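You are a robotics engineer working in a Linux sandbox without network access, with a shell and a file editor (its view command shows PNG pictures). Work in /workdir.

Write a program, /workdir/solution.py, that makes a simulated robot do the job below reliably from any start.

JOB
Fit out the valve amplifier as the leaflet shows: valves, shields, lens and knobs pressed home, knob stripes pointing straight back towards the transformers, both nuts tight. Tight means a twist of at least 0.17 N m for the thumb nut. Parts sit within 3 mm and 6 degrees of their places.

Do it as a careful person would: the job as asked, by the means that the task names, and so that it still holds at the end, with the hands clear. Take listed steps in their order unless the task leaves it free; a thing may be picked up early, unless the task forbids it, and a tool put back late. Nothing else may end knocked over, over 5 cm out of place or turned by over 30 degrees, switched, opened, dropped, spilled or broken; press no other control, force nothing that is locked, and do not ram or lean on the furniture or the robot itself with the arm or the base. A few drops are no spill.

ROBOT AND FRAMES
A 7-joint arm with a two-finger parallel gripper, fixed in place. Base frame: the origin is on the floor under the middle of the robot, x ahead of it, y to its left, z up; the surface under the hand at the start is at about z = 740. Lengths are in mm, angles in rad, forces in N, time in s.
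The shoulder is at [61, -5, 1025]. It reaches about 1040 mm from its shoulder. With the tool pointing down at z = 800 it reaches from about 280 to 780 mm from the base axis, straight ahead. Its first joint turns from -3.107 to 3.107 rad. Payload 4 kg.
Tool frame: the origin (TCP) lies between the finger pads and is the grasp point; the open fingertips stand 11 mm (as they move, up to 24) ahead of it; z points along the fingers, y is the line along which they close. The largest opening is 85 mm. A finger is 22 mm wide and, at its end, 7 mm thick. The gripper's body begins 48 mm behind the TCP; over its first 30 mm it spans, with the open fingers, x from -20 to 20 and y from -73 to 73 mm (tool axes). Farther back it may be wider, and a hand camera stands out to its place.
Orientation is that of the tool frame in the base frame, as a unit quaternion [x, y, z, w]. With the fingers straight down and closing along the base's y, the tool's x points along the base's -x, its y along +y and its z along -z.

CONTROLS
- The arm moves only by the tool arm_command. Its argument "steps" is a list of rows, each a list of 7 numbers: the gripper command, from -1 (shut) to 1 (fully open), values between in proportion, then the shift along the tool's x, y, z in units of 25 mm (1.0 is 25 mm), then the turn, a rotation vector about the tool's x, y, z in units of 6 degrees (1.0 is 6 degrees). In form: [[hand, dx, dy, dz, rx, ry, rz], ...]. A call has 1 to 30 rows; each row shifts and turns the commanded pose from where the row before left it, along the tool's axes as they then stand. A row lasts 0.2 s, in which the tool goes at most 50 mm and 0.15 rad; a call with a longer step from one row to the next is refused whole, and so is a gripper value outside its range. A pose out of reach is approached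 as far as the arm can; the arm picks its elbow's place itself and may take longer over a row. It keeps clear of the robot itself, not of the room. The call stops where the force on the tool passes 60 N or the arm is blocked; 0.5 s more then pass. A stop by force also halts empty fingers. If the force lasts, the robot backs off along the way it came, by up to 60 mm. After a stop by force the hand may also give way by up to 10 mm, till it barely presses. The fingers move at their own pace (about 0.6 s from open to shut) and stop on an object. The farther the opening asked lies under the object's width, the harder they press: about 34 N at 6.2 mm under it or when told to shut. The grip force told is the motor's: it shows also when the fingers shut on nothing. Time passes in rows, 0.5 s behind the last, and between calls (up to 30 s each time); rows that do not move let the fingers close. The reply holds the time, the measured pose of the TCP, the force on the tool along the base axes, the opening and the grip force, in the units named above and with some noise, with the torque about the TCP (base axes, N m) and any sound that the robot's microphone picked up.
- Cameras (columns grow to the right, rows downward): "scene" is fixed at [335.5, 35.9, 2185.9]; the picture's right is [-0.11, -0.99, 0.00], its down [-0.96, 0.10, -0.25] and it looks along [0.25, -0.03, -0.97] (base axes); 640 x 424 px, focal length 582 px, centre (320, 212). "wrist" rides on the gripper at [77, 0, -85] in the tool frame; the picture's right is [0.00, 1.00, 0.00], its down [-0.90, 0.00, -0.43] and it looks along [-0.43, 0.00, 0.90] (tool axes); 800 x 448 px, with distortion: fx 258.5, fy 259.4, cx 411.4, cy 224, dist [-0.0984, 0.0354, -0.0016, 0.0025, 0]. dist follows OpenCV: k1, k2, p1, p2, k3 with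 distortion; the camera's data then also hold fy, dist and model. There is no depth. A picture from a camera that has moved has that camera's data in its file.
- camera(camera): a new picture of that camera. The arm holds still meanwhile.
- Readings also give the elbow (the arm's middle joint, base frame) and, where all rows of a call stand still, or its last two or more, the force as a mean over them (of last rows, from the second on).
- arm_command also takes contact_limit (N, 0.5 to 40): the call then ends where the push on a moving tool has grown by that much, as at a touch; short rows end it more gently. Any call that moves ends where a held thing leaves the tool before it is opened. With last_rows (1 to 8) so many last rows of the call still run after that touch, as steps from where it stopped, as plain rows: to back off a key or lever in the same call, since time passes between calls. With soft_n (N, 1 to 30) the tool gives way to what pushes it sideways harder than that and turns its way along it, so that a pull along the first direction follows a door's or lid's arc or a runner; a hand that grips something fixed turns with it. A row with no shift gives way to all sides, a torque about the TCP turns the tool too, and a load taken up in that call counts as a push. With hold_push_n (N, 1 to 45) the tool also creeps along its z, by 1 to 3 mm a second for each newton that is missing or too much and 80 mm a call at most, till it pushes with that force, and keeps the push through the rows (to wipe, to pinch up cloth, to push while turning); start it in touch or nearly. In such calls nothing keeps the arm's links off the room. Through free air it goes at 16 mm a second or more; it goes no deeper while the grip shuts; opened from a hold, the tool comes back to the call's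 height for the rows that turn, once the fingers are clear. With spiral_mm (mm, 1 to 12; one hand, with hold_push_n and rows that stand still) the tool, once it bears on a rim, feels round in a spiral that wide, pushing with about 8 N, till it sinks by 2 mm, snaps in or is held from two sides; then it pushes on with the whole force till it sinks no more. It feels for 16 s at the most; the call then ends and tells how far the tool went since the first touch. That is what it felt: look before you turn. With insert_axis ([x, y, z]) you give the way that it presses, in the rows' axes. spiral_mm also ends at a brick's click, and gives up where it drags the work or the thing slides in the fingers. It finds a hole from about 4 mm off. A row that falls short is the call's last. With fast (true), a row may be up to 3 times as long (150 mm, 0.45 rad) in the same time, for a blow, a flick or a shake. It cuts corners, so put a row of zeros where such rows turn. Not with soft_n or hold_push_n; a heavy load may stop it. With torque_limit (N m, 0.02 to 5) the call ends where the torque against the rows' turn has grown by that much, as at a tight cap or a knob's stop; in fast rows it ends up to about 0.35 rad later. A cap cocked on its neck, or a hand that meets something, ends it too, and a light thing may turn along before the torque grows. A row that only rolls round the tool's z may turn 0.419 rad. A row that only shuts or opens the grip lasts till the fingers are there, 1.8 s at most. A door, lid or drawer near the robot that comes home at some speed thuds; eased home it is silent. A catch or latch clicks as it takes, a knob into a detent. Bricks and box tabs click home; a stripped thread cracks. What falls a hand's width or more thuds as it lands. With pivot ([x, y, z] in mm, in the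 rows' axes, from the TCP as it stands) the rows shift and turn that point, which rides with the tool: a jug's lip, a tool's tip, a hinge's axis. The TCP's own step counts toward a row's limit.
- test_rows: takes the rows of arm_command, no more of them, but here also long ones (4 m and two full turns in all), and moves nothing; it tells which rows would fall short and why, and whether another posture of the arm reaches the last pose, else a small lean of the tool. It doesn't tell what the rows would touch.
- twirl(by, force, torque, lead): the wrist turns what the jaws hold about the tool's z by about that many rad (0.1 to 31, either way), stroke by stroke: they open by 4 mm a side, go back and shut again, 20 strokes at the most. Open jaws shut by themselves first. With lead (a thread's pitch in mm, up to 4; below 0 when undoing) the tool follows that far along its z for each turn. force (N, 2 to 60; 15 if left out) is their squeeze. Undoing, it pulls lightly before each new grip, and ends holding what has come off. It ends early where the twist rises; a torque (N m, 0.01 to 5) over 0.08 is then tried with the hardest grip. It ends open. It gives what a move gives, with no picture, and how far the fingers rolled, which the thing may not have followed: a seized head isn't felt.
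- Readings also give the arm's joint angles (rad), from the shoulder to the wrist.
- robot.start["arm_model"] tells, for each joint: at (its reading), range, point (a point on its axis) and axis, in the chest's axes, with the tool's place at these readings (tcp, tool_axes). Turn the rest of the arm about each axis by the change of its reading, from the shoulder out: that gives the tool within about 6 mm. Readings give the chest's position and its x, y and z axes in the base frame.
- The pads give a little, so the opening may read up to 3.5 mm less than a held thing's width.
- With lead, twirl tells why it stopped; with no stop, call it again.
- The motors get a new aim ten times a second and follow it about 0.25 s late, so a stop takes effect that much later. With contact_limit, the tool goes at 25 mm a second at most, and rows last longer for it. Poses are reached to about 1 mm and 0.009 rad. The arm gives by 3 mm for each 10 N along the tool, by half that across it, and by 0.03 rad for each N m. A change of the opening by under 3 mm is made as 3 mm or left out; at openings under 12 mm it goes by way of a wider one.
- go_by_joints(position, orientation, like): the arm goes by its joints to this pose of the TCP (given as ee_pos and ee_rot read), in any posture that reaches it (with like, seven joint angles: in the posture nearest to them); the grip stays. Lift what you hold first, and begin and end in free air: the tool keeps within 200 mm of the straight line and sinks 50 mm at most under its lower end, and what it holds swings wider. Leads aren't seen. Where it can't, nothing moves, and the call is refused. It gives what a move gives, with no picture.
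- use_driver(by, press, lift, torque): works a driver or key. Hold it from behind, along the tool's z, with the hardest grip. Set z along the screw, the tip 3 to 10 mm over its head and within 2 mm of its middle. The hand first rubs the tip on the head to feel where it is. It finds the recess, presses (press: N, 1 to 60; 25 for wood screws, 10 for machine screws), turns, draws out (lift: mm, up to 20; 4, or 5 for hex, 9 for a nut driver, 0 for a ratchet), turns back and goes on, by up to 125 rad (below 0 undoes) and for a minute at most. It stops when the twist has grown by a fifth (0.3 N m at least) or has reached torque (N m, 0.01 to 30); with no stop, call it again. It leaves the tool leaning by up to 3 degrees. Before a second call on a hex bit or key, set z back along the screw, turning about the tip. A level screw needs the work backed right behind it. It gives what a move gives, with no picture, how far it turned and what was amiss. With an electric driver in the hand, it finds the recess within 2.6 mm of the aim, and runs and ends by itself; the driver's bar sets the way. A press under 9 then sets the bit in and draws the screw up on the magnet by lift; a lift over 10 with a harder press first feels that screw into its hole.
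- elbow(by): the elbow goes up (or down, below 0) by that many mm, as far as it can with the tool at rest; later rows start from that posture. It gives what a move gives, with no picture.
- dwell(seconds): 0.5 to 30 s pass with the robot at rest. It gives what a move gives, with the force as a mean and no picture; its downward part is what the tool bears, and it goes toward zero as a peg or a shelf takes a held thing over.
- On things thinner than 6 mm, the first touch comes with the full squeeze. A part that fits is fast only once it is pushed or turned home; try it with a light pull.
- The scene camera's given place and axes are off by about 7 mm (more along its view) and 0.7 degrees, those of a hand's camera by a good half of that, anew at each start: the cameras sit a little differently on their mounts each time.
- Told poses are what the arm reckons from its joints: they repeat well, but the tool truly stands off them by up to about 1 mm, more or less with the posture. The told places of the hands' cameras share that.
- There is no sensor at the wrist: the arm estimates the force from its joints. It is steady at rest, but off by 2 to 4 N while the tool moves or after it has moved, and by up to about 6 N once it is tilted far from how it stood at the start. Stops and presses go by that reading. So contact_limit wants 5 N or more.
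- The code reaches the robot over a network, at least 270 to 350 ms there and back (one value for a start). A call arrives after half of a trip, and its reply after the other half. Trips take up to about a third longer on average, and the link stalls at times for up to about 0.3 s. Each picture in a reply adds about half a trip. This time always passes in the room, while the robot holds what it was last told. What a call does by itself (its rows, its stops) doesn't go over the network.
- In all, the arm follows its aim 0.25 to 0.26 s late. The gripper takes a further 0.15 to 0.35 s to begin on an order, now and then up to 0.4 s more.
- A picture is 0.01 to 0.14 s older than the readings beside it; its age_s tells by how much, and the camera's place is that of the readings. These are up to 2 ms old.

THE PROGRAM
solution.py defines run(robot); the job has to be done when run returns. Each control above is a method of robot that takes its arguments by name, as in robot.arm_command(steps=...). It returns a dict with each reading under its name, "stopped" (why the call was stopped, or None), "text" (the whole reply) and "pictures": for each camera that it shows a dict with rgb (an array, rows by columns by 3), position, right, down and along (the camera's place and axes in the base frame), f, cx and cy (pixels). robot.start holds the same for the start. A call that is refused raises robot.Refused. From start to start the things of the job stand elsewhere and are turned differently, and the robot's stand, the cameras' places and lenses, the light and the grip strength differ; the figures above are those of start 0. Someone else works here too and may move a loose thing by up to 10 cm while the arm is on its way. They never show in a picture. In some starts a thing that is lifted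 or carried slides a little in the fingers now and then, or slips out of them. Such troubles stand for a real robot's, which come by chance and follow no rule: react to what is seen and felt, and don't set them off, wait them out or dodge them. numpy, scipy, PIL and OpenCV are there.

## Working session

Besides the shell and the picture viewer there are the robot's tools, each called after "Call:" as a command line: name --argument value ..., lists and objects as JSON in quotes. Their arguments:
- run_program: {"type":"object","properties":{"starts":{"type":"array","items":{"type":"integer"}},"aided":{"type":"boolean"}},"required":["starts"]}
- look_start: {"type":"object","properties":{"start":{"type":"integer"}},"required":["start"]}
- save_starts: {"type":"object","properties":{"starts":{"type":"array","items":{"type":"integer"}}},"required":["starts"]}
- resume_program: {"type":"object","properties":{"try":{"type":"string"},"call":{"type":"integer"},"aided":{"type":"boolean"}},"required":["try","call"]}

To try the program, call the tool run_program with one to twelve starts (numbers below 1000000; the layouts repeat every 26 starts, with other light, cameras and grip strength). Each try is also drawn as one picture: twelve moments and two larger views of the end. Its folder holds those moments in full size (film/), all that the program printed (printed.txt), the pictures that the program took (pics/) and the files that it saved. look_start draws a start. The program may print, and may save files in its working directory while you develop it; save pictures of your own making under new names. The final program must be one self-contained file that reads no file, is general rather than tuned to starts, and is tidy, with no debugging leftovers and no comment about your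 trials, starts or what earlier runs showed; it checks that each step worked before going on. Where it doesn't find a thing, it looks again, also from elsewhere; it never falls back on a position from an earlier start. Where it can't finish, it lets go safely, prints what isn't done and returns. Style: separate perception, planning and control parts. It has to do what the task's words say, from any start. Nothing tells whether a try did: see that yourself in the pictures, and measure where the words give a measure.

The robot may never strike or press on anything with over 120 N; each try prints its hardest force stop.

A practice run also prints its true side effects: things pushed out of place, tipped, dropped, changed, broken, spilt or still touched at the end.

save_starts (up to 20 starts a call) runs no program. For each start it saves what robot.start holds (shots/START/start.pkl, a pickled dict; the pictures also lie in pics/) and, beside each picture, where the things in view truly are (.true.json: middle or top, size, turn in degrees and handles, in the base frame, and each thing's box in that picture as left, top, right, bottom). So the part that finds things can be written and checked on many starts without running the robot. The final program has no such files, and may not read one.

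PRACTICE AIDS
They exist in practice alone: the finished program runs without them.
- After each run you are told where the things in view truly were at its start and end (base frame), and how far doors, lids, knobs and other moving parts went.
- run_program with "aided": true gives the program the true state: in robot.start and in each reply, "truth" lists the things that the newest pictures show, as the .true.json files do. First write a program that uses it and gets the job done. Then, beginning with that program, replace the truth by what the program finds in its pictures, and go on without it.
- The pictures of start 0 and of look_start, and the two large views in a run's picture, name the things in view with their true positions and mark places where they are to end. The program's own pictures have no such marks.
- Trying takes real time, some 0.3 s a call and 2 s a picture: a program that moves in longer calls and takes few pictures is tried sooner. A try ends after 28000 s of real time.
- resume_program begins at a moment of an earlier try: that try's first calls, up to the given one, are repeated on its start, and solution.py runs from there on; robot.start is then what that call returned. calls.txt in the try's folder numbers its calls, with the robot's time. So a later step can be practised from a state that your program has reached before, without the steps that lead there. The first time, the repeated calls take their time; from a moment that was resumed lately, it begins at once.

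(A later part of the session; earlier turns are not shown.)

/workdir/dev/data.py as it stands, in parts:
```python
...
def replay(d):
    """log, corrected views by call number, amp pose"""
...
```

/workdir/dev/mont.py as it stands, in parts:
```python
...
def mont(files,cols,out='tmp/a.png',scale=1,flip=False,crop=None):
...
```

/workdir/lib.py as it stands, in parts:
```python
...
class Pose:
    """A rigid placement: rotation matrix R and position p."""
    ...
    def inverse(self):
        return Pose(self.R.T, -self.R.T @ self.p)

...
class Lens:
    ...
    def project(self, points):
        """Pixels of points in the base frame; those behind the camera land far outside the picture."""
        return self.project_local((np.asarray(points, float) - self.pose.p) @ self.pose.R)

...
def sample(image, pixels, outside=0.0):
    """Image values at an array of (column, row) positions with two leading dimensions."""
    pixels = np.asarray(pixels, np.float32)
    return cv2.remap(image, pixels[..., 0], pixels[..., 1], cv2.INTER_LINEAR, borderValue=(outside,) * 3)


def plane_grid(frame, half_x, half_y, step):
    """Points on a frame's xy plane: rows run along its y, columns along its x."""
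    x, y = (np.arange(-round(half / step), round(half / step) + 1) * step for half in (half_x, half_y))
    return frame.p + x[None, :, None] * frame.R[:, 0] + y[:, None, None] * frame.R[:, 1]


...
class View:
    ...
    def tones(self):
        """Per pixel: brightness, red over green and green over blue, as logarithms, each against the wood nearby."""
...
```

```bash
cd /workdir && cat src/c2_plan.py src/c3_planner.py
```

```text
# ---- Room for the hand ----

TRAVEL_Z = 1000.0       # the TCP's height on the way between things
EASY_REACH = 712.0      # from the shoulder to the wrist, with some bend left in the elbow
LIFT = 30.0             # a hold is entered and left in a straight line over at least this far


@functools.cache
def hand_points(opening):
    """Points on the fingertips, and on the rest of the hand."""
    pieces = finger_pieces(opening)
    return (both_sides(np.vstack([loft_points(piece, 3.7) for piece in pieces[:2]])).astype(np.float32),
            np.vstack([both_sides(loft_points(piece, 10)) for piece in pieces[2:]]
                      + [loft_points(piece, 13) for piece in HAND_PIECES + WRIST_PIECES]).astype(np.float32))


@functools.cache
def pad_corners(opening):
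    return both_sides(loft_points(finger_pieces(opening)[0]))


def stays_over(room, poses, points, margin, gap):
    """For each pose, whether these points stay a gap over all that is within a margin."""
    R, p = np.array([pose.R for pose in poses], np.float32), np.array([pose.p for pose in poses], np.float32)
    points = points @ R.reshape(-1, 3, 3).transpose(0, 2, 1) + p.reshape(-1, 1, 3)
    return np.all(points[..., 2] >= room.at(points, margin) + gap, axis=1)


def hand_is_clear(room, poses, opening, roomy=False):
    tips, rest = hand_points(round(opening))
    clear = stays_over(room, poses, tips, 5 if roomy else 2, 1.4)
    clear[clear] = stays_over(room, list(itertools.compress(poses, clear)), rest, *((14, 9) if roomy else (8, 4)))
    return clear


def way_out(tool):
    """The steepest way up along which the pads slide off what they held."""
    return unit(Z - tool.R[2, 1] * tool.R[:, 1])


def between(a, b, share):
    rotation = Rotation.from_matrix(b.R @ a.R.T).as_rotvec()
    return a.turned(rotation * share, a.p).shifted((b.p - a.p) * share)


# ---- Ways to hold a part ----

PAD_SPOTS = [(0, 4.5), (0, 8), (0, 13), (0, 19), (-7, 4.5), (7, 4.5)]      # across a pad, and back from its tip


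@dataclass(eq=False)
class Hold:
    """Where the tool takes hold of a part or lets it go."""

    tool: Pose
    cost: float = 0.0
    opening: float = 0.0
    posture: np.ndarray = None
    way: list = None        # the poses that lead from it up to the travelling height

    def shifted(self, by):
        return replace(self, tool=self.tool.shifted(by), way=[pose.shifted(by) for pose in self.way])


def grip_frames(part):
    """Orientations of the tool whose fingers close across a part."""
    spine = part.spine
    level = unit(np.cross(Z, spine)) if abs(spine[2]) < 0.99 else part.pose.R[:, 1]
    steepest = 84 if part.kind is not GUARD else 14 if part.pose.p[2] > TABLE_Z + GUARD_REST_HEIGHT else 0
    for line in turn(spine, degrees_range(steepest, 7)) @ level:
        down = unit(line * line[2] - Z)
        for side, pitch in itertools.product((1, -1), degrees_range(67.5, 7.5) if abs(line[2]) < 0.6 else ()):
            ahead = math.cos(pitch) * down + math.sin(pitch) * np.cross(line, down)
            yield np.column_stack([np.cross(side * line, ahead), side * line, ahead])


def pressing_cost(part, R, p):
    """The added cost of tool poses for pressing a part home; inf where the fingers are in the way or far off centre."""
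    slant = angle_between(R[:, 2], -part.pose.axis)
    lowest = (p - part.pose.p) @ part.pose.axis + (pad_corners(part.kind.width) @ R.T @ part.pose.axis).min()
    off_centre = np.linalg.norm(p + 15 * R[:, 2] - part.pose.p, axis=1)
    return np.where((lowest > part.kind.sunk + 1.5) & (slant < 1.25) & (off_centre < 58), 1.2 * slant ** 2, math.inf)


def grip_options(part, frames, to_fit):
    """Holds that have a part well between the pads, whatever may stand in their way, the best first."""
    kind, spine, holds = part.kind, part.spine, []
    middle, anchors = (part.pose(kind.top * Z), [0]) if part.flat else (part.pose.p, kind.anchors)
    stretch = np.arange(kind.hold[0], kind.hold[1] + 0.1)
    tip, body = fingertip(kind.width), part.points(8.0)
    pad = pad_corners(kind.width + 8) + Z * (tip - fingertip(kind.width + 8))
    spots = np.array([(x, 0, tip - depth) for x, depth in PAD_SPOTS])
    for R in frames:
        p = (middle + np.outer(anchors, spine)[:, None] - spots @ R.T).reshape(-1, 3)
        up = way_out(Pose(R, p))
        p += np.outer(np.maximum(TABLE_Z + 2 - p[:, 2] - (pad @ R[2]).min(), 0) / up[2], up)
        x, _, z = np.moveaxis((middle + np.outer(stretch, spine) - p[:, None]) @ R, -1, 0)
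        inside = np.minimum(PAD_WIDTH / 2 - np.abs(x), PAD_LENGTH / 2 - np.abs(z - tip + PAD_LENGTH / 2))
        length, firm = np.count_nonzero(inside > 0, axis=1), inside.max(axis=1)
        lever = np.abs((inside > 0) @ stretch) / np.maximum(length, 1) / (0.8 * np.ptp(stretch) + 10)
        costs = (25 / np.maximum(length, 1) + 5 / np.maximum(firm, 0.1) + lever + 12 * R[2, 1] ** 2
                 + 0.5 * angle_between(R[:, 2], -Z) ** 2 + 0.8 * angle_between(R @ CAMERA_ON_HAND.axis, -Z) ** 2
                 + (pressing_cost(part, R, p) if to_fit else 0))
        x, _, z = np.moveaxis((body - p[:, None]) @ R, -1, 0)
        good = (length >= 7) & (firm >= 2.5) & (costs < math.inf) & ~np.any((np.abs(x) < 34) & (z < -42), axis=1)
        distinct = {tuple(np.round(p[i] / 3)): i for i in np.argsort(-costs) if good[i]}
        holds += [Hold(Pose(R, p[i]), costs[i]) for i in distinct.values()]
    return sorted(holds, key=lambda hold: hold.cost)


@dataclass
class Transfer:
    """A plan to take a part and to let it go elsewhere."""

    grip: Hold
    release: Hold
    load: Part              # the part in the tool frame

    @property
    def cost(self):
        return self.grip.cost + self.release.cost


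@dataclass
class Shove:
    """A plan to move a part over the table with the fingertips, from behind it or pressing on its top."""

    start: Hold
    end: Hold
    on_top: bool


def gaps_round(part, shifts, points):
    """For each shift of a part, how far these points lie from it, seen from above."""
    spine = part.spine[:2]
    offsets = points[:, :2] - (part.pose.p + shifts)[:, None, :2]
    along = np.clip(offsets @ spine, -part.kind.core, part.kind.core)
    return np.linalg.norm(offsets - along[..., None] * spine, axis=-1) - part.kind.radius


def lowest_spot(R, opening, side):
    """The lowest spot of one finger (side 1 or -1) or of both (side 0), from the TCP of a tool turned like this."""
    points = hand_points(round(opening))[0]
    points = points[points[:, 1] * side >= 0] @ R.T
    return points[points[:, 2] < points[:, 2].min() + 0.5].mean(axis=0)


def straddles(tool, opening, part):
    """True if the open fingers stand on either side of a part, and low enough to catch it."""
    x, y, _ = tool.inverse()(part.pose.p + np.outer(np.linspace(*part.kind.hold, 50), part.spine)).T
    return (np.any((np.abs(x) < 8) & (np.abs(y) < opening / 2))
            and all((tool.p + lowest_spot(tool.R, opening, side))[2] < part.pose.p[2] + 2 for side in (1, -1)))


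def shoving_frames(outward, step, roll_step):
    """Orientations of the tool for shoving, each with a cost for its lean; the steps are in degrees."""
    leans = [(0, 0, roll) for roll in range(0, 360, 15)]
    leans += [(yaw, lean, roll) for lean in (15, 30, 45, 60, 68, 77) for roll in range(0, 360, roll_step)
              for yaw in [*range(-45, 45, step), *range(45, 315, 15)]]
    for yaw, lean, roll in np.radians(leans):
        yield (turn(Z, outward + yaw) @ turn(Y, math.pi - lean) @ turn(Z, roll),
               lean ** 2 + 0.3 * abs(math.sin(2 * roll)) * lean)


class Planner:
    """Chooses holds and ways for the hand."""

    def __init__(self, kin):
        self.kin = kin
        self.mishaps = []       # poses of the tool at which a hold went wrong

    def pulled_in(self, pose):
        """A pose moved towards the robot as far as is needed for easy reach."""
        wrist = pose.p - self.kin.hand * pose.axis - self.kin.shoulder
        excess = np.linalg.norm(wrist[:2]) - math.sqrt(EASY_REACH ** 2 - wrist[2] ** 2)
        return pose.shifted(-unit(wrist * [1, 1, 0]) * max(excess, 0))

    def ill_fame(self, tool):
        """The added cost of a hold that is much like some that went wrong."""
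        return 1.5 * sum(np.linalg.norm(tool.p - pose.p) < 25 and np.trace(tool.R.T @ pose.R) > 2.9
                         for pose in self.mishaps)

    def trouble_at(self, point):
        """A measure of how hard it is to work at a point: by what went wrong there, and by its distance."""
        return (sum(np.linalg.norm(point - pose.p) < 70 for pose in self.mishaps) // 3
                + np.linalg.norm(point - self.kin.shoulder) / 1000)

    def in_reach(self, holds, rise):
        """The holds from which the tool can rise so far, with a cost for working near the end of the reach."""
        p, z = (np.reshape(v, (-1, 3)) for v in ([h.tool.p for h in holds], [h.tool.axis for h in holds]))
        stretch = np.array([self.kin.stretch(p + up * Z, z) for up in (0, rise)])
        return [replace(hold, cost=hold.cost + max(most - 700, 0) / 25 + self.ill_fame(hold.tool))
                for hold, least, most in zip(holds, stretch.min(axis=0), stretch.max(axis=0))
                if least > 300 and most < self.kin.reach - 1]

    def forearm_is_clear(self, room, postures):
        joints = self.kin.forward(postures)[2]
        points = joints[:, 5, None] + np.linspace(0, 1, 8)[:, None] * (joints[:, 3] - joints[:, 5])[:, None]
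        return bool(np.all(points[..., 2] - 55 > room.at(points, 40)))

    def usable(self, holds, width, room, near, spares=(14, 10, 6)):
        """The holds that have room for the hand, with their openings, postures and full costs, roughly best first."""
        for batch in itertools.batched(sorted(holds, key=lambda hold: hold.cost), 150):
            found = []
            batch = list(itertools.compress(batch, hand_is_clear(room, [hold.tool for hold in batch], width)))
            for spare, roomy, cost in zip(spares, (True, False, False), (0, 0.6, 1.5)):
                clear = np.all([hand_is_clear(room, [hold.tool.shifted(way_out(hold.tool) * back) for hold in batch],
                                              width + spare, roomy) for back in (0, 12)], axis=0)
                for hold in itertools.compress(batch, clear):
                    posture, effort = self.kin.posture(hold.tool, near)
                    if posture is not None:
                        found.append(Hold(hold.tool, hold.cost + cost + effort, width + spare, posture))
                batch = list(itertools.compress(batch, ~clear))
            yield from sorted(found, key=lambda hold: hold.cost)

    def add_way(self, hold, room, rise, load=None):
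        """Finds the way from a hold up to the travelling height; False if something is in it."""
        low = hold.tool.shifted(way_out(hold.tool) * rise)
        highest = [up for up in np.arange(0, TRAVEL_Z - low.p[2], 10)
                   if up == 0 or self.kin.stretch(low.p + up * Z, low.axis) < EASY_REACH + 10][-1]
        straight = self.pulled_in(low.shifted((TRAVEL_Z - low.p[2]) * Z))
        backed = [self.pulled_in(straight.shifted(-back * unit(low.axis * [1, 1, 0]))) for back in (60, 120)]
        knees = [low.shifted(up * Z) for up in (highest, min(highest, 60), 0)]
        for knee, top in itertools.product(knees, [straight] + backed):
            poses = [between(a, b, share) for a, b in ((low, knee), (knee, top)) for share in np.linspace(0, 1, 14)]
            if (hand_is_clear(room, poses, hold.opening).all() and hand_is_clear(room, [top], FULL_OPENING, True)[0]
                    and (not load or stays_over(room, poses[15:], load.points(4.0), 2, 1).all())
                    and self.kin.posture(top)[0] is not None):
                hold.way = [low, knee, top]
                return self.forearm_is_clear(room, hold.posture)
        return False

    def grips(self, part, room, near, like, to_fit=False, slant=math.inf):
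        """Usable holds of a part, roughly from the best on.

        They come from the side of its top, within a slant; if like is a pose, they are turned much like it.
        """
        frames = [R for R in grip_frames(part)
                  if angle_between(R[:, 2], -part.pose.axis) < slant and (not like or np.trace(R.T @ like.R) > 2.94)]
        return self.usable(self.in_reach(grip_options(part, frames, to_fit), LIFT), part.kind.width, room, near)

    def releases(self, load, targets, room, rise, near):
        """Usable holds that have a load at one of the targets, which are (pose, cost) pairs; the best first."""
        holds = [Hold(target @ load.pose.inverse(), cost) for target, cost in targets]
        return list(self.usable(self.in_reach(holds, rise), load.kind.width, room, near))

    def transfer(self, grips, targets, room, rise, breadth):
        """The cheapest transfer by one of the (hold, part) pairs to a pose that targets gives for its load, or None."""
        plans = []
        for count, (grip, part) in enumerate(grips):
            best = min((plan.cost for plan in plans), default=math.inf)
            if count > 40 * breadth or len(plans) > 3 * breadth or (count > 10 and grip.cost > best):
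                break
            load = Part(part.kind, grip.tool.inverse() @ part.pose)
            releases = self.releases(load, targets(load), room, rise, grip.posture)
            if releases and self.add_way(grip, room, LIFT, load):
                plans += [Transfer(grip, release, load) for release in releases[:3]]
        plans.sort(key=lambda plan: plan.cost)
        return next((plan for plan in plans if self.add_way(plan.release, room, rise, plan.load)), None)

    def fitting(self, bench, part, place, near, like=None):
        """A transfer of a part straight to its place, or None."""
        room = bench.room(without=[part, bench.fitted.get((SMALL, place))])
        seats = [(bench.seat(part.kind, place, yaw), 0.0) for yaw in part.kind.yaws]
        grips = ((grip, part) for grip in self.grips(part, room, near, like, to_fit=True))
        return self.transfer(grips, lambda _: seats, room, part.kind.rise, 40)

    def screwing(self, bench, place, near):
        """The most upright hold from which the wrist can screw a nut down its stud, or None."""
        room, nut = bench.room(without=[bench.fitted.get((NUT, place))]), bench.seat(NUT, place).p
        outward = heading(bearing(nut - self.kin.shoulder))
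        for lean in np.radians(np.arange(0, 20, 1.0)):
            z = outward * math.sin(lean) - Z * math.cos(lean)
            tip = nut + z * (NUT.top - 2 - 23 * math.sin(lean))
            frames = axes_from(z, outward) @ turn(Z, degrees_range(150, 30))
            holds = [Hold(Pose(R, tip - z * fingertip(NUT.width))) for R in frames]
            for hold in self.usable(self.in_reach(holds, 6), NUT.width, room, near, spares=(14, 14)):
                if self.add_way(hold, room, 16):
                    return hold
        return None

    def free_spots(self, bench, room, count):
        """Spots in easy reach with the most bare table round them."""
        points = room.grid(TABLE_Z, 10.0)
        bare = (room.at(points, 8) < TABLE_Z + 1) & bench.on_table(points, 10)
        space = cv2.distanceTransform(bare.astype(np.uint8), cv2.DIST_L2, 5) * 10
        distance = np.linalg.norm((points - self.kin.shoulder)[..., :2], axis=-1)
        merit = (np.minimum(space, 110) - 0.3 * np.abs(distance - 480)
                 - 0.02 * np.linalg.norm(points - bench.amp.p, axis=-1))
        for _ in range(count):
            spot = points.reshape(-1, 3)[merit.argmax()]
            merit[np.linalg.norm(points - spot, axis=-1) < 120] = -np.inf
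            yield spot

    def laying_down(self, bench, load, spots, room, slope=0.0, tipped=UPRIGHT):
        """Poses in which a load may be let go at these spots, with the fingers just clear of the table.

        Each comes with a cost for how far the load then sinks. A valve or shield has its top towards the robot,
        raised by a slope; a part on its side lies crosswise, so that it can be taken from either end.
        """
        kind, lies, targets = load.kind, load.kind.lying or tipped == ON_SIDE, []
        body, pads = surface(kind, 2.0)[0], load.pose.inverse()(pad_corners(kind.width))
        spin = Pose(turn(Y, -slope) @ turn(Z, -bearing(load.pose.R[2])) if lies else np.eye(3), np.zeros(3))
        offsets = np.radians([-90, -70, 70, 90]) if tipped == ON_SIDE else degrees_range(90 if lies else 165, 30)
        for spot, offset in itertools.product(spots, offsets):
            pose = resting_pose(kind, *spot[:2], bearing(self.kin.shoulder - spot) + offset, tipped) @ spin
            lowest = pose(body)[:, 2].min()
            gap = np.clip(lowest - pose(pads)[:, 2].min() + 2.5, 1, 13)
            if room.at(pose(body), 8).max() < TABLE_Z + 1 and bench.on_table(pose(body), 20).all():
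                targets.append((pose.shifted(Z * (TABLE_Z + gap - lowest)), 0.3 * (gap - 1)))
        return targets

    def putting_down(self, bench, load, near):
        """Holds that lay a load on a free spot, as flat as the grip allows."""
        room = bench.room()
        spots = list(self.free_spots(bench, room, 4))
        for slope in np.radians([0, 15, 30, 45, 60]):
            releases = self.releases(load, self.laying_down(bench, load, spots, room, slope), room, LIFT, near)
            yield from itertools.islice((hold for hold in releases if self.add_way(hold, room, LIFT, load)), 3)

    def gathering_grips(self, part, room, full_room, near, like):
        """Wide holds, askew to a part or off its middle, that bring it into line as the fingers shut.

        Each comes with the part as it then lies.
        """
        sideways = unit(np.cross(Z, part.spine if part.kind.long else part.pose.p - self.kin.shoulder))
        moves = [(skew, 0) for skew in (12, 24, 36, 45)] * part.kind.long
        moves += itertools.product((0, 12, -12) if part.kind.long else (0,), (10, 20))
        for sign, (skew, offset) in itertools.product((1, -1), moves):
            pose = part.pose.turned(Z * math.radians(sign * skew), part.pose.p).shifted(sign * offset * sideways)
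            moved = Part(part.kind, pose)
            points = moved.points(4.0)
            if np.any(room.at(points) > points[:, 2] + 3):
                continue
            for grip in itertools.islice(self.grips(moved, room, near, like), 100):
                tools = [grip.tool.shifted(way_out(grip.tool) * back) for back in (0, 12)]
                swept = itertools.takewhile(lambda opening: hand_is_clear(room, tools, opening).all(),
                                            np.arange(grip.opening, FULL_OPENING, 5))
                opening = next((wider for opening, wider in itertools.pairwise(swept)
                                if hand_is_clear(full_room, tools, opening).all()), None)
                if opening and straddles(grip.tool, opening, part):
                    yield replace(grip, opening=opening, cost=grip.cost + abs(skew) / 14 + offset / 8), moved

    def fetching(self, bench, part, near, like=None):
        """A transfer of a part to where it is easy to take, or None; if it can, it turns a tipped part back."""
        room = bench.room(without=[part])
        spots = list(self.free_spots(bench, room, 2))

        def plan(grips, tipped=part.tipped):
            return self.transfer(grips, lambda load: self.laying_down(bench, load, spots, room, 0, tipped),
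                                 room, LIFT, 10)

        if part.tipped:
            grips = self.grips(part, room, near, like, slant=part.tipped * math.pi / 2 - 0.5)
            righting = plan(((grip, part) for grip in grips), part.tipped - 1)
            if righting:
                return righting
        plans = [plan((grip, part) for grip in self.grips(part, room, near, like))]
        if not plans[0] or plans[0].grip.cost > 7:
            grips = self.gathering_grips(part, room, bench.room(), near, like)
            plans.append(plan(sorted(grips, key=lambda grip: grip[0].cost)))
        return min(filter(None, plans), key=lambda plan: plan.cost, default=None)

    def useful_shifts(self, bench, part, room):
        """Shifts over the table that leave a part easier to take, as (gain, direction, length, on top)."""
        grid = plane_grid(Pose(np.eye(3), part.pose.p), 300, 300, 4.0).reshape(-1, 3)
        heights = np.where(bench.on_table(grid), room.at(grid) - TABLE_Z, 40)
        points, wanted = grid[heights > 3], 22 + 0.6 * heights[heights > 3].clip(0, 120)
        for offset in degrees_range(180, 15)[1:]:
            direction, lengths = heading(bearing(part.spine) + offset), np.arange(0, 151, 5.0)
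            shifts = np.outer(lengths, direction)
            gaps = gaps_round(part, shifts, points)
            far = np.linalg.norm((part.pose.p + shifts - self.kin.shoulder)[:, :2], axis=1)
            trouble = (np.maximum(wanted - gaps, 0).max(axis=1, initial=0) / 25
                       + np.maximum(30 - gaps.min(axis=1, initial=30), 0) / 25 + np.maximum(far - 650, 0) / 70)
            free = np.logical_and.accumulate(np.all(gaps > np.minimum(gaps[0], 3) - 3, axis=1))
            gains = np.where(free, trouble[0] - trouble - lengths / 300, 0)
            askew = abs(math.sin(2 * offset)) if part.kind.lying else 0
            for on_top, most in ((False, 150), (False, 50), (True, 15)):
                best = gains[lengths <= most].argmax()
                if gains[best] > 0.1 and (part.kind.lying or not on_top):
                    yield gains[best] * (1 - 0.6 * askew) * (0.6 if on_top else 1), direction, lengths[best], on_top

    def holds_on_top(self, part, along, opening):
        """Holds with the shut fingers, or with one of the open ones, on a lying part this far from its middle."""
        top = part.pose(along * Z) + part.kind.width / 2 * Z
        frames = shoving_frames(bearing(top - self.kin.shoulder), 3, 90)
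        return self.in_reach([Hold(Pose(R, top - lowest_spot(R, opening, side)), cost)
                              for R, cost in frames for side in ((1, -1) if opening else (0,))], LIFT)

    def holds_behind(self, part, point, direction, full_room):
        """Holds with the shut fingers low over the table, close behind a point of a part."""
        holds, behind = [], []
        low = TABLE_Z + 0.5 * part.kind.radius if part.kind.lying else max(TABLE_Z + 3, point[2] - 9)
        for R, cost in shoving_frames(bearing(point - self.kin.shoulder), 5, 45):
            height = low - lowest_spot(R, 0, 0)[2]
            nose = R[:, 2] * min((point[2] - height) / R[2, 2], fingertip(0))
            holds.append(Hold(Pose(R, point - nose).at_height(height), cost))
        holds = self.in_reach(holds, 0)
        for back in part.kind.radius + np.arange(10, 70, 4):
            tools = [hold.tool.shifted(-direction * back) for hold in holds]
            clear = hand_is_clear(full_room, tools, 0)
            behind += [Hold(tool.shifted(-2 * direction), hold.cost + back / 50)
                       for hold, tool in itertools.compress(zip(holds, tools), clear)]
            holds = list(itertools.compress(holds, ~clear))
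        return self.in_reach(behind, LIFT)

    def guard_swings(self, guard, room):
        """Pulls off the guard's middle that swing one end towards the robot, as (point, direction, length)."""
        across = unit(np.cross(Z, guard.spine))
        direction = across * np.sign(across @ (self.kin.shoulder - guard.pose.p))
        nearer = guard.spine * np.sign(guard.spine @ (self.kin.shoulder - guard.pose.p))
        pivot = guard.pose.p - GUARD_REST_BLOCKS[1][0] * nearer
        for angle, along in itertools.product(np.radians([40, 28, 16]), (40, 100)):
            swung = Part(GUARD, guard.pose.turned(unit(np.cross(nearer, direction)) * angle, pivot))
            if room.at(swung.points(4.0), 3).max() <= TABLE_Z + GUARD_REST_HEIGHT:
                point = guard.pose.p + along * nearer
                yield point, direction, np.linalg.norm(point - pivot) * math.tan(angle)

    def shoving(self, bench, part, near):
        """A shove that leaves a part easier to take, or None."""
        room, full_room = bench.room(without=[part]), bench.room()

        def best(holds, opening, room):
            return list(itertools.islice(self.usable(holds, opening, room, near, (0, 0)), 40))

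        @functools.cache
        def starts_on_top(along):
            return [hold for opening in (0, 40, 80)
                    for hold in best(self.holds_on_top(part, along, opening), opening, room)]

        def pushes(point, direction, length):
            for start in best(self.holds_behind(part, point, direction, full_room), 0, full_room):
                free = stays_over(full_room, [start.tool.shifted(direction * run) for run in range(50)],
                                  hand_points(0)[0], 0, 0)
                if not free.all():
                    yield start, direction * (length + free.argmin()), False

        def drags(direction, length):
            for run, share in itertools.product((2.2 * length, 1.4 * length), (0, -0.2, 0.2, -0.4, 0.4, -0.55, 0.55)):
                along = share * part.kind.top
                if abs(along + run * direction @ part.spine) < 0.82 * part.kind.top:   # at its end it would tip up
                    yield from ((start, direction * run, True) for start in starts_on_top(along))

        ways = [pushes(*swing) for swing in self.guard_swings(part, room)] if part.kind is GUARD else []
        ways += [drags(direction, length) if on_top else pushes(part.pose.p, direction, length) for
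                 _, direction, length, on_top in sorted(self.useful_shifts(bench, part, room), key=lambda way: -way[0])]
        for start, run, on_top in itertools.chain(*ways):
            path = [start.tool.shifted(run * share) for share in np.linspace(0, 1, 12)]
            end = Hold(path[-1], 0.0, start.opening, self.kin.posture(path[-1], start.posture)[0])
            if (end.posture is not None and hand_is_clear(room, path, start.opening).all()
                    and self.add_way(start, full_room, LIFT) and self.add_way(end, room, LIFT)):
                return Shove(start, end, on_top)
        return None

    def poses_along(self, start, goal, count):
        """The tool's poses as the joints turn evenly from one posture to another."""
        p, R, _, _ = self.kin.forward(np.linspace(start, goal, count))
        return list(map(Pose, R, p))

    def swing_is_clear(self, start, goal, room, opening, load):
        """True if the arm keeps well away from everything on its way from one posture to another."""
        poses = self.poses_along(start, goal, 25)[1:-1]
        clouds = [*hand_points(round(opening))] + ([load.points(4.0)] if load else [])
        return (all(stays_over(room, poses, points, 14, 9).all() for points in clouds)
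                and self.forearm_is_clear(room, np.linspace(start, goal, 25)[1:-1]))

    def route(self, start, goal, room, opening, load):
        """Postures to swing through from one posture to another, each swing fairly straight; or None."""
        lean_back, bend = np.eye(7)[1], np.eye(7)[3]
        for back, folded in ((0, 0), (0.15, 0), (0.2, 0.3), (0.35, 0.3), (0.45, 0.6)):
            detour = folded * bend - back * lean_back
            stops = [start, *(np.linspace(start, goal, 7)[[1, 5]] + detour if back else []), goal]
            if all(self.swing_is_clear(a, b, room, opening, load) for a, b in itertools.pairwise(stops)):
                return [q for a, b in itertools.pairwise(stops) for q in self.straight_swings(a, b)]
        return None

    def straight_swings(self, start, goal):
        p = np.array([pose.p for pose in self.poses_along(start, goal, 9)])
        if np.linalg.norm(p - np.linspace(p[0], p[-1], 9), axis=1).max() < 110 and p[:, 2].min() > p[::8, 2].min() - 30:
            return [goal]
        middle = (start + goal) / 2
        return self.straight_swings(start, middle) + self.straight_swings(middle, goal)
```

```bash
cd /workdir && export OMP_NUM_THREADS=1 && cat > tmp/d1.py <<'E'
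from dev.data import *
L,V,amp=replay('runs/040_start106')
calls=[n for n in V.calls if 672<n<=701]
print(calls)
ims=[]
for n in calls:
    v=V[n]; g=plane_grid(Pose(amp.R,amp.p+7*Z),200,140,1.0)
    im=np.ascontiguousarray(sample(v.rgb,v.lens.project(g))[::-1,:,::-1]); c=sample(v.clear,v.lens.project(g))[::-1]
    if c.mean()>.3:
        im[c<.99]//=3; cv2.putText(im,str(n),(3,14),0,.5,(0,255,255),1); ims.append(im)
mont(ims,3)
print(amp.inverse()([683,83,800]))
E
python tmp/d1.py
```

```text
[675, 677, 679, 681, 683, 685, 687, 689, 691, 693, 695, 697, 699, 701]
[-143.24    7.79    8.16]
```

View /workdir/tmp/a.png

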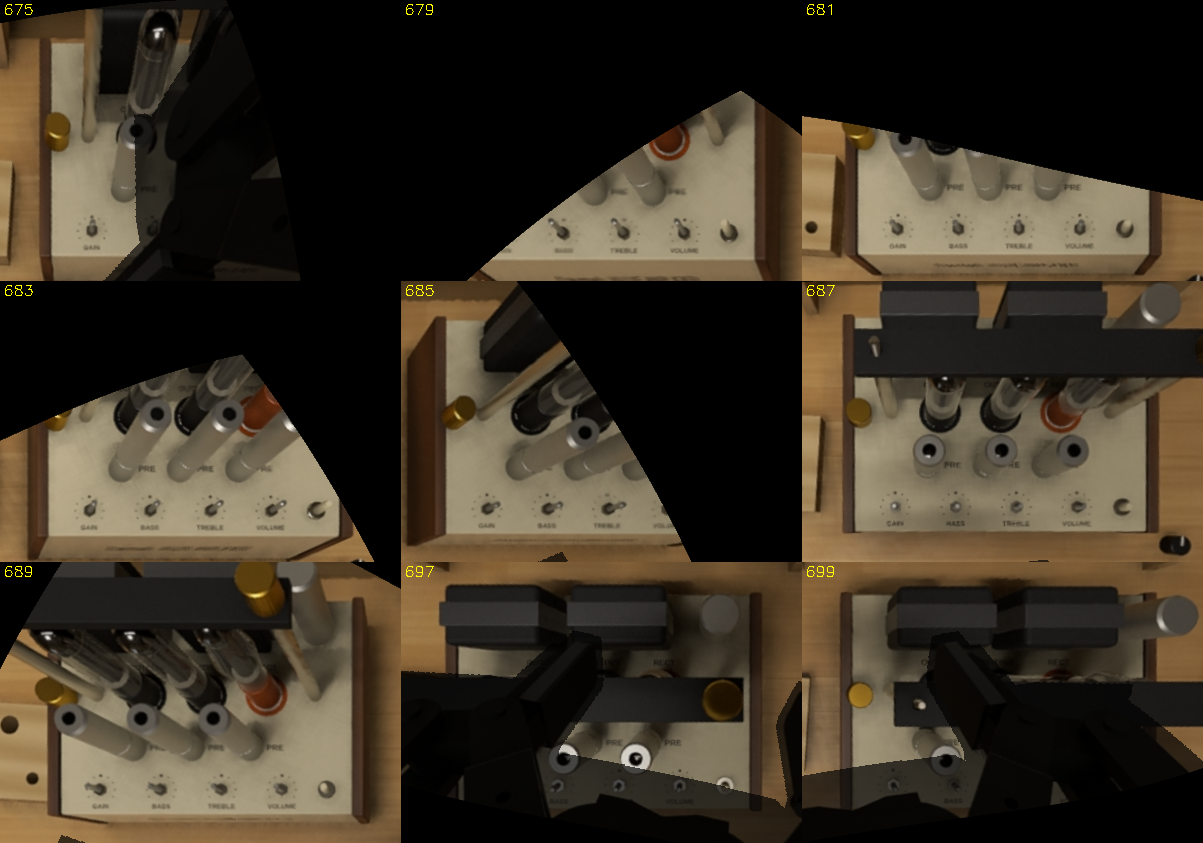

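```bash
cd /workdir && export OMP_NUM_THREADS=1 && cat > tmp/d2.py <<'E'
from dev.data import *
import glob
for d in ['runs/040_start106','runs/040_start109','runs/040_start111','runs/039_start102','runs/039_start104']:
    L,V,amp=replay(d)
    for n in V.calls[1:3]+([687,699] if '106' in d else []):
        v=V[n]; t=v.tones()
        g=plane_grid(Pose(amp.R,amp([0,-62,0])),140,8,2.0); px=v.lens.project(g); c=sample(v.clear,px)>.99
        x=sample(t,px)[c]
        if len(x): print(d[-3:],n,'deck',np.percentile(x,[10,50,90],axis=0).T.round(2).tolist())
        if n==687:
            for nm,p in (('steel',[-15,-56,20]),('steeltop',[-15,-52,54]),('nut',[-143,8,14]),('cheek',[-154,-50,0])):
                print(nm,sample(t,v.lens.project(amp(p))[None,None])[0,0])
L,V,amp=replay('runs/040_start106')
ims=[]
for n in (V.calls[2],687):
    v=V[n]; g=plane_grid(Pose(amp.R,amp.p),190,130,.6); px=v.lens.project(g); t=sample(v.tones(),px)
    ims+=[np.ascontiguousarray(sample(v.rgb,px)[::-1,:,::-1]), cv2.applyColorMap(((t[::-1,:,2]+.5)*300).clip(0,255).astype(np.uint8),cv2.COLORMAP_TURBO)]
mont(ims,2)
E
python tmp/d2.py
```

```text
106 4 deck [[0.09, 0.23, 0.39], [-0.19, -0.17, -0.14], [-0.24, -0.18, -0.14]]
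106 6 deck [[0.11, 0.22, 0.34], [-0.19, -0.17, -0.15], [-0.24, -0.18, -0.15]]
106 687 deck [[0.11, 0.23, 0.34], [-0.19, -0.18, -0.16], [-0.24, -0.21, -0.18]]
steel [-0.02 -0.18 -0.21]
steeltop [-0.   -0.21 -0.33]
nut [-0.59  0.05  0.7 ]
cheek [-0.56 -0.   -0.22]
106 699 deck [[-0.0, 0.36, 0.46], [-0.22, -0.19, -0.19], [-0.36, -0.24, -0.23]]
109 5 deck [[0.22, 0.32, 0.39], [-0.19, -0.18, -0.16], [-0.25, -0.21, -0.16]]
109 7 deck [[0.11, 0.21, 0.32], [-0.19, -0.17, -0.14], [-0.25, -0.2, -0.16]]
111 4 deck [[0.01, 0.21, 0.36], [-0.18, -0.16, -0.14], [-0.25, -0.19, -0.15]]
111 6 deck [[0.11, 0.22, 0.35], [-0.17, -0.16, -0.15], [-0.26, -0.2, -0.17]]
102 4 deck [[0.21, 0.32, 0.38], [-0.19, -0.18, -0.16], [-0.26, -0.21, -0.17]]
102 6 deck [[0.08, 0.21, 0.33], [-0.19, -0.17, -0.14], [-0.25, -0.2, -0.16]]
104 4 deck [[-0.09, 0.12, 0.38], [-0.17, -0.15, -0.13], [-0.25, -0.18, -0.14]]
104 6 deck [[0.15, 0.24, 0.33], [-0.17, -0.16, -0.14], [-0.26, -0.2, -0.18]]
```

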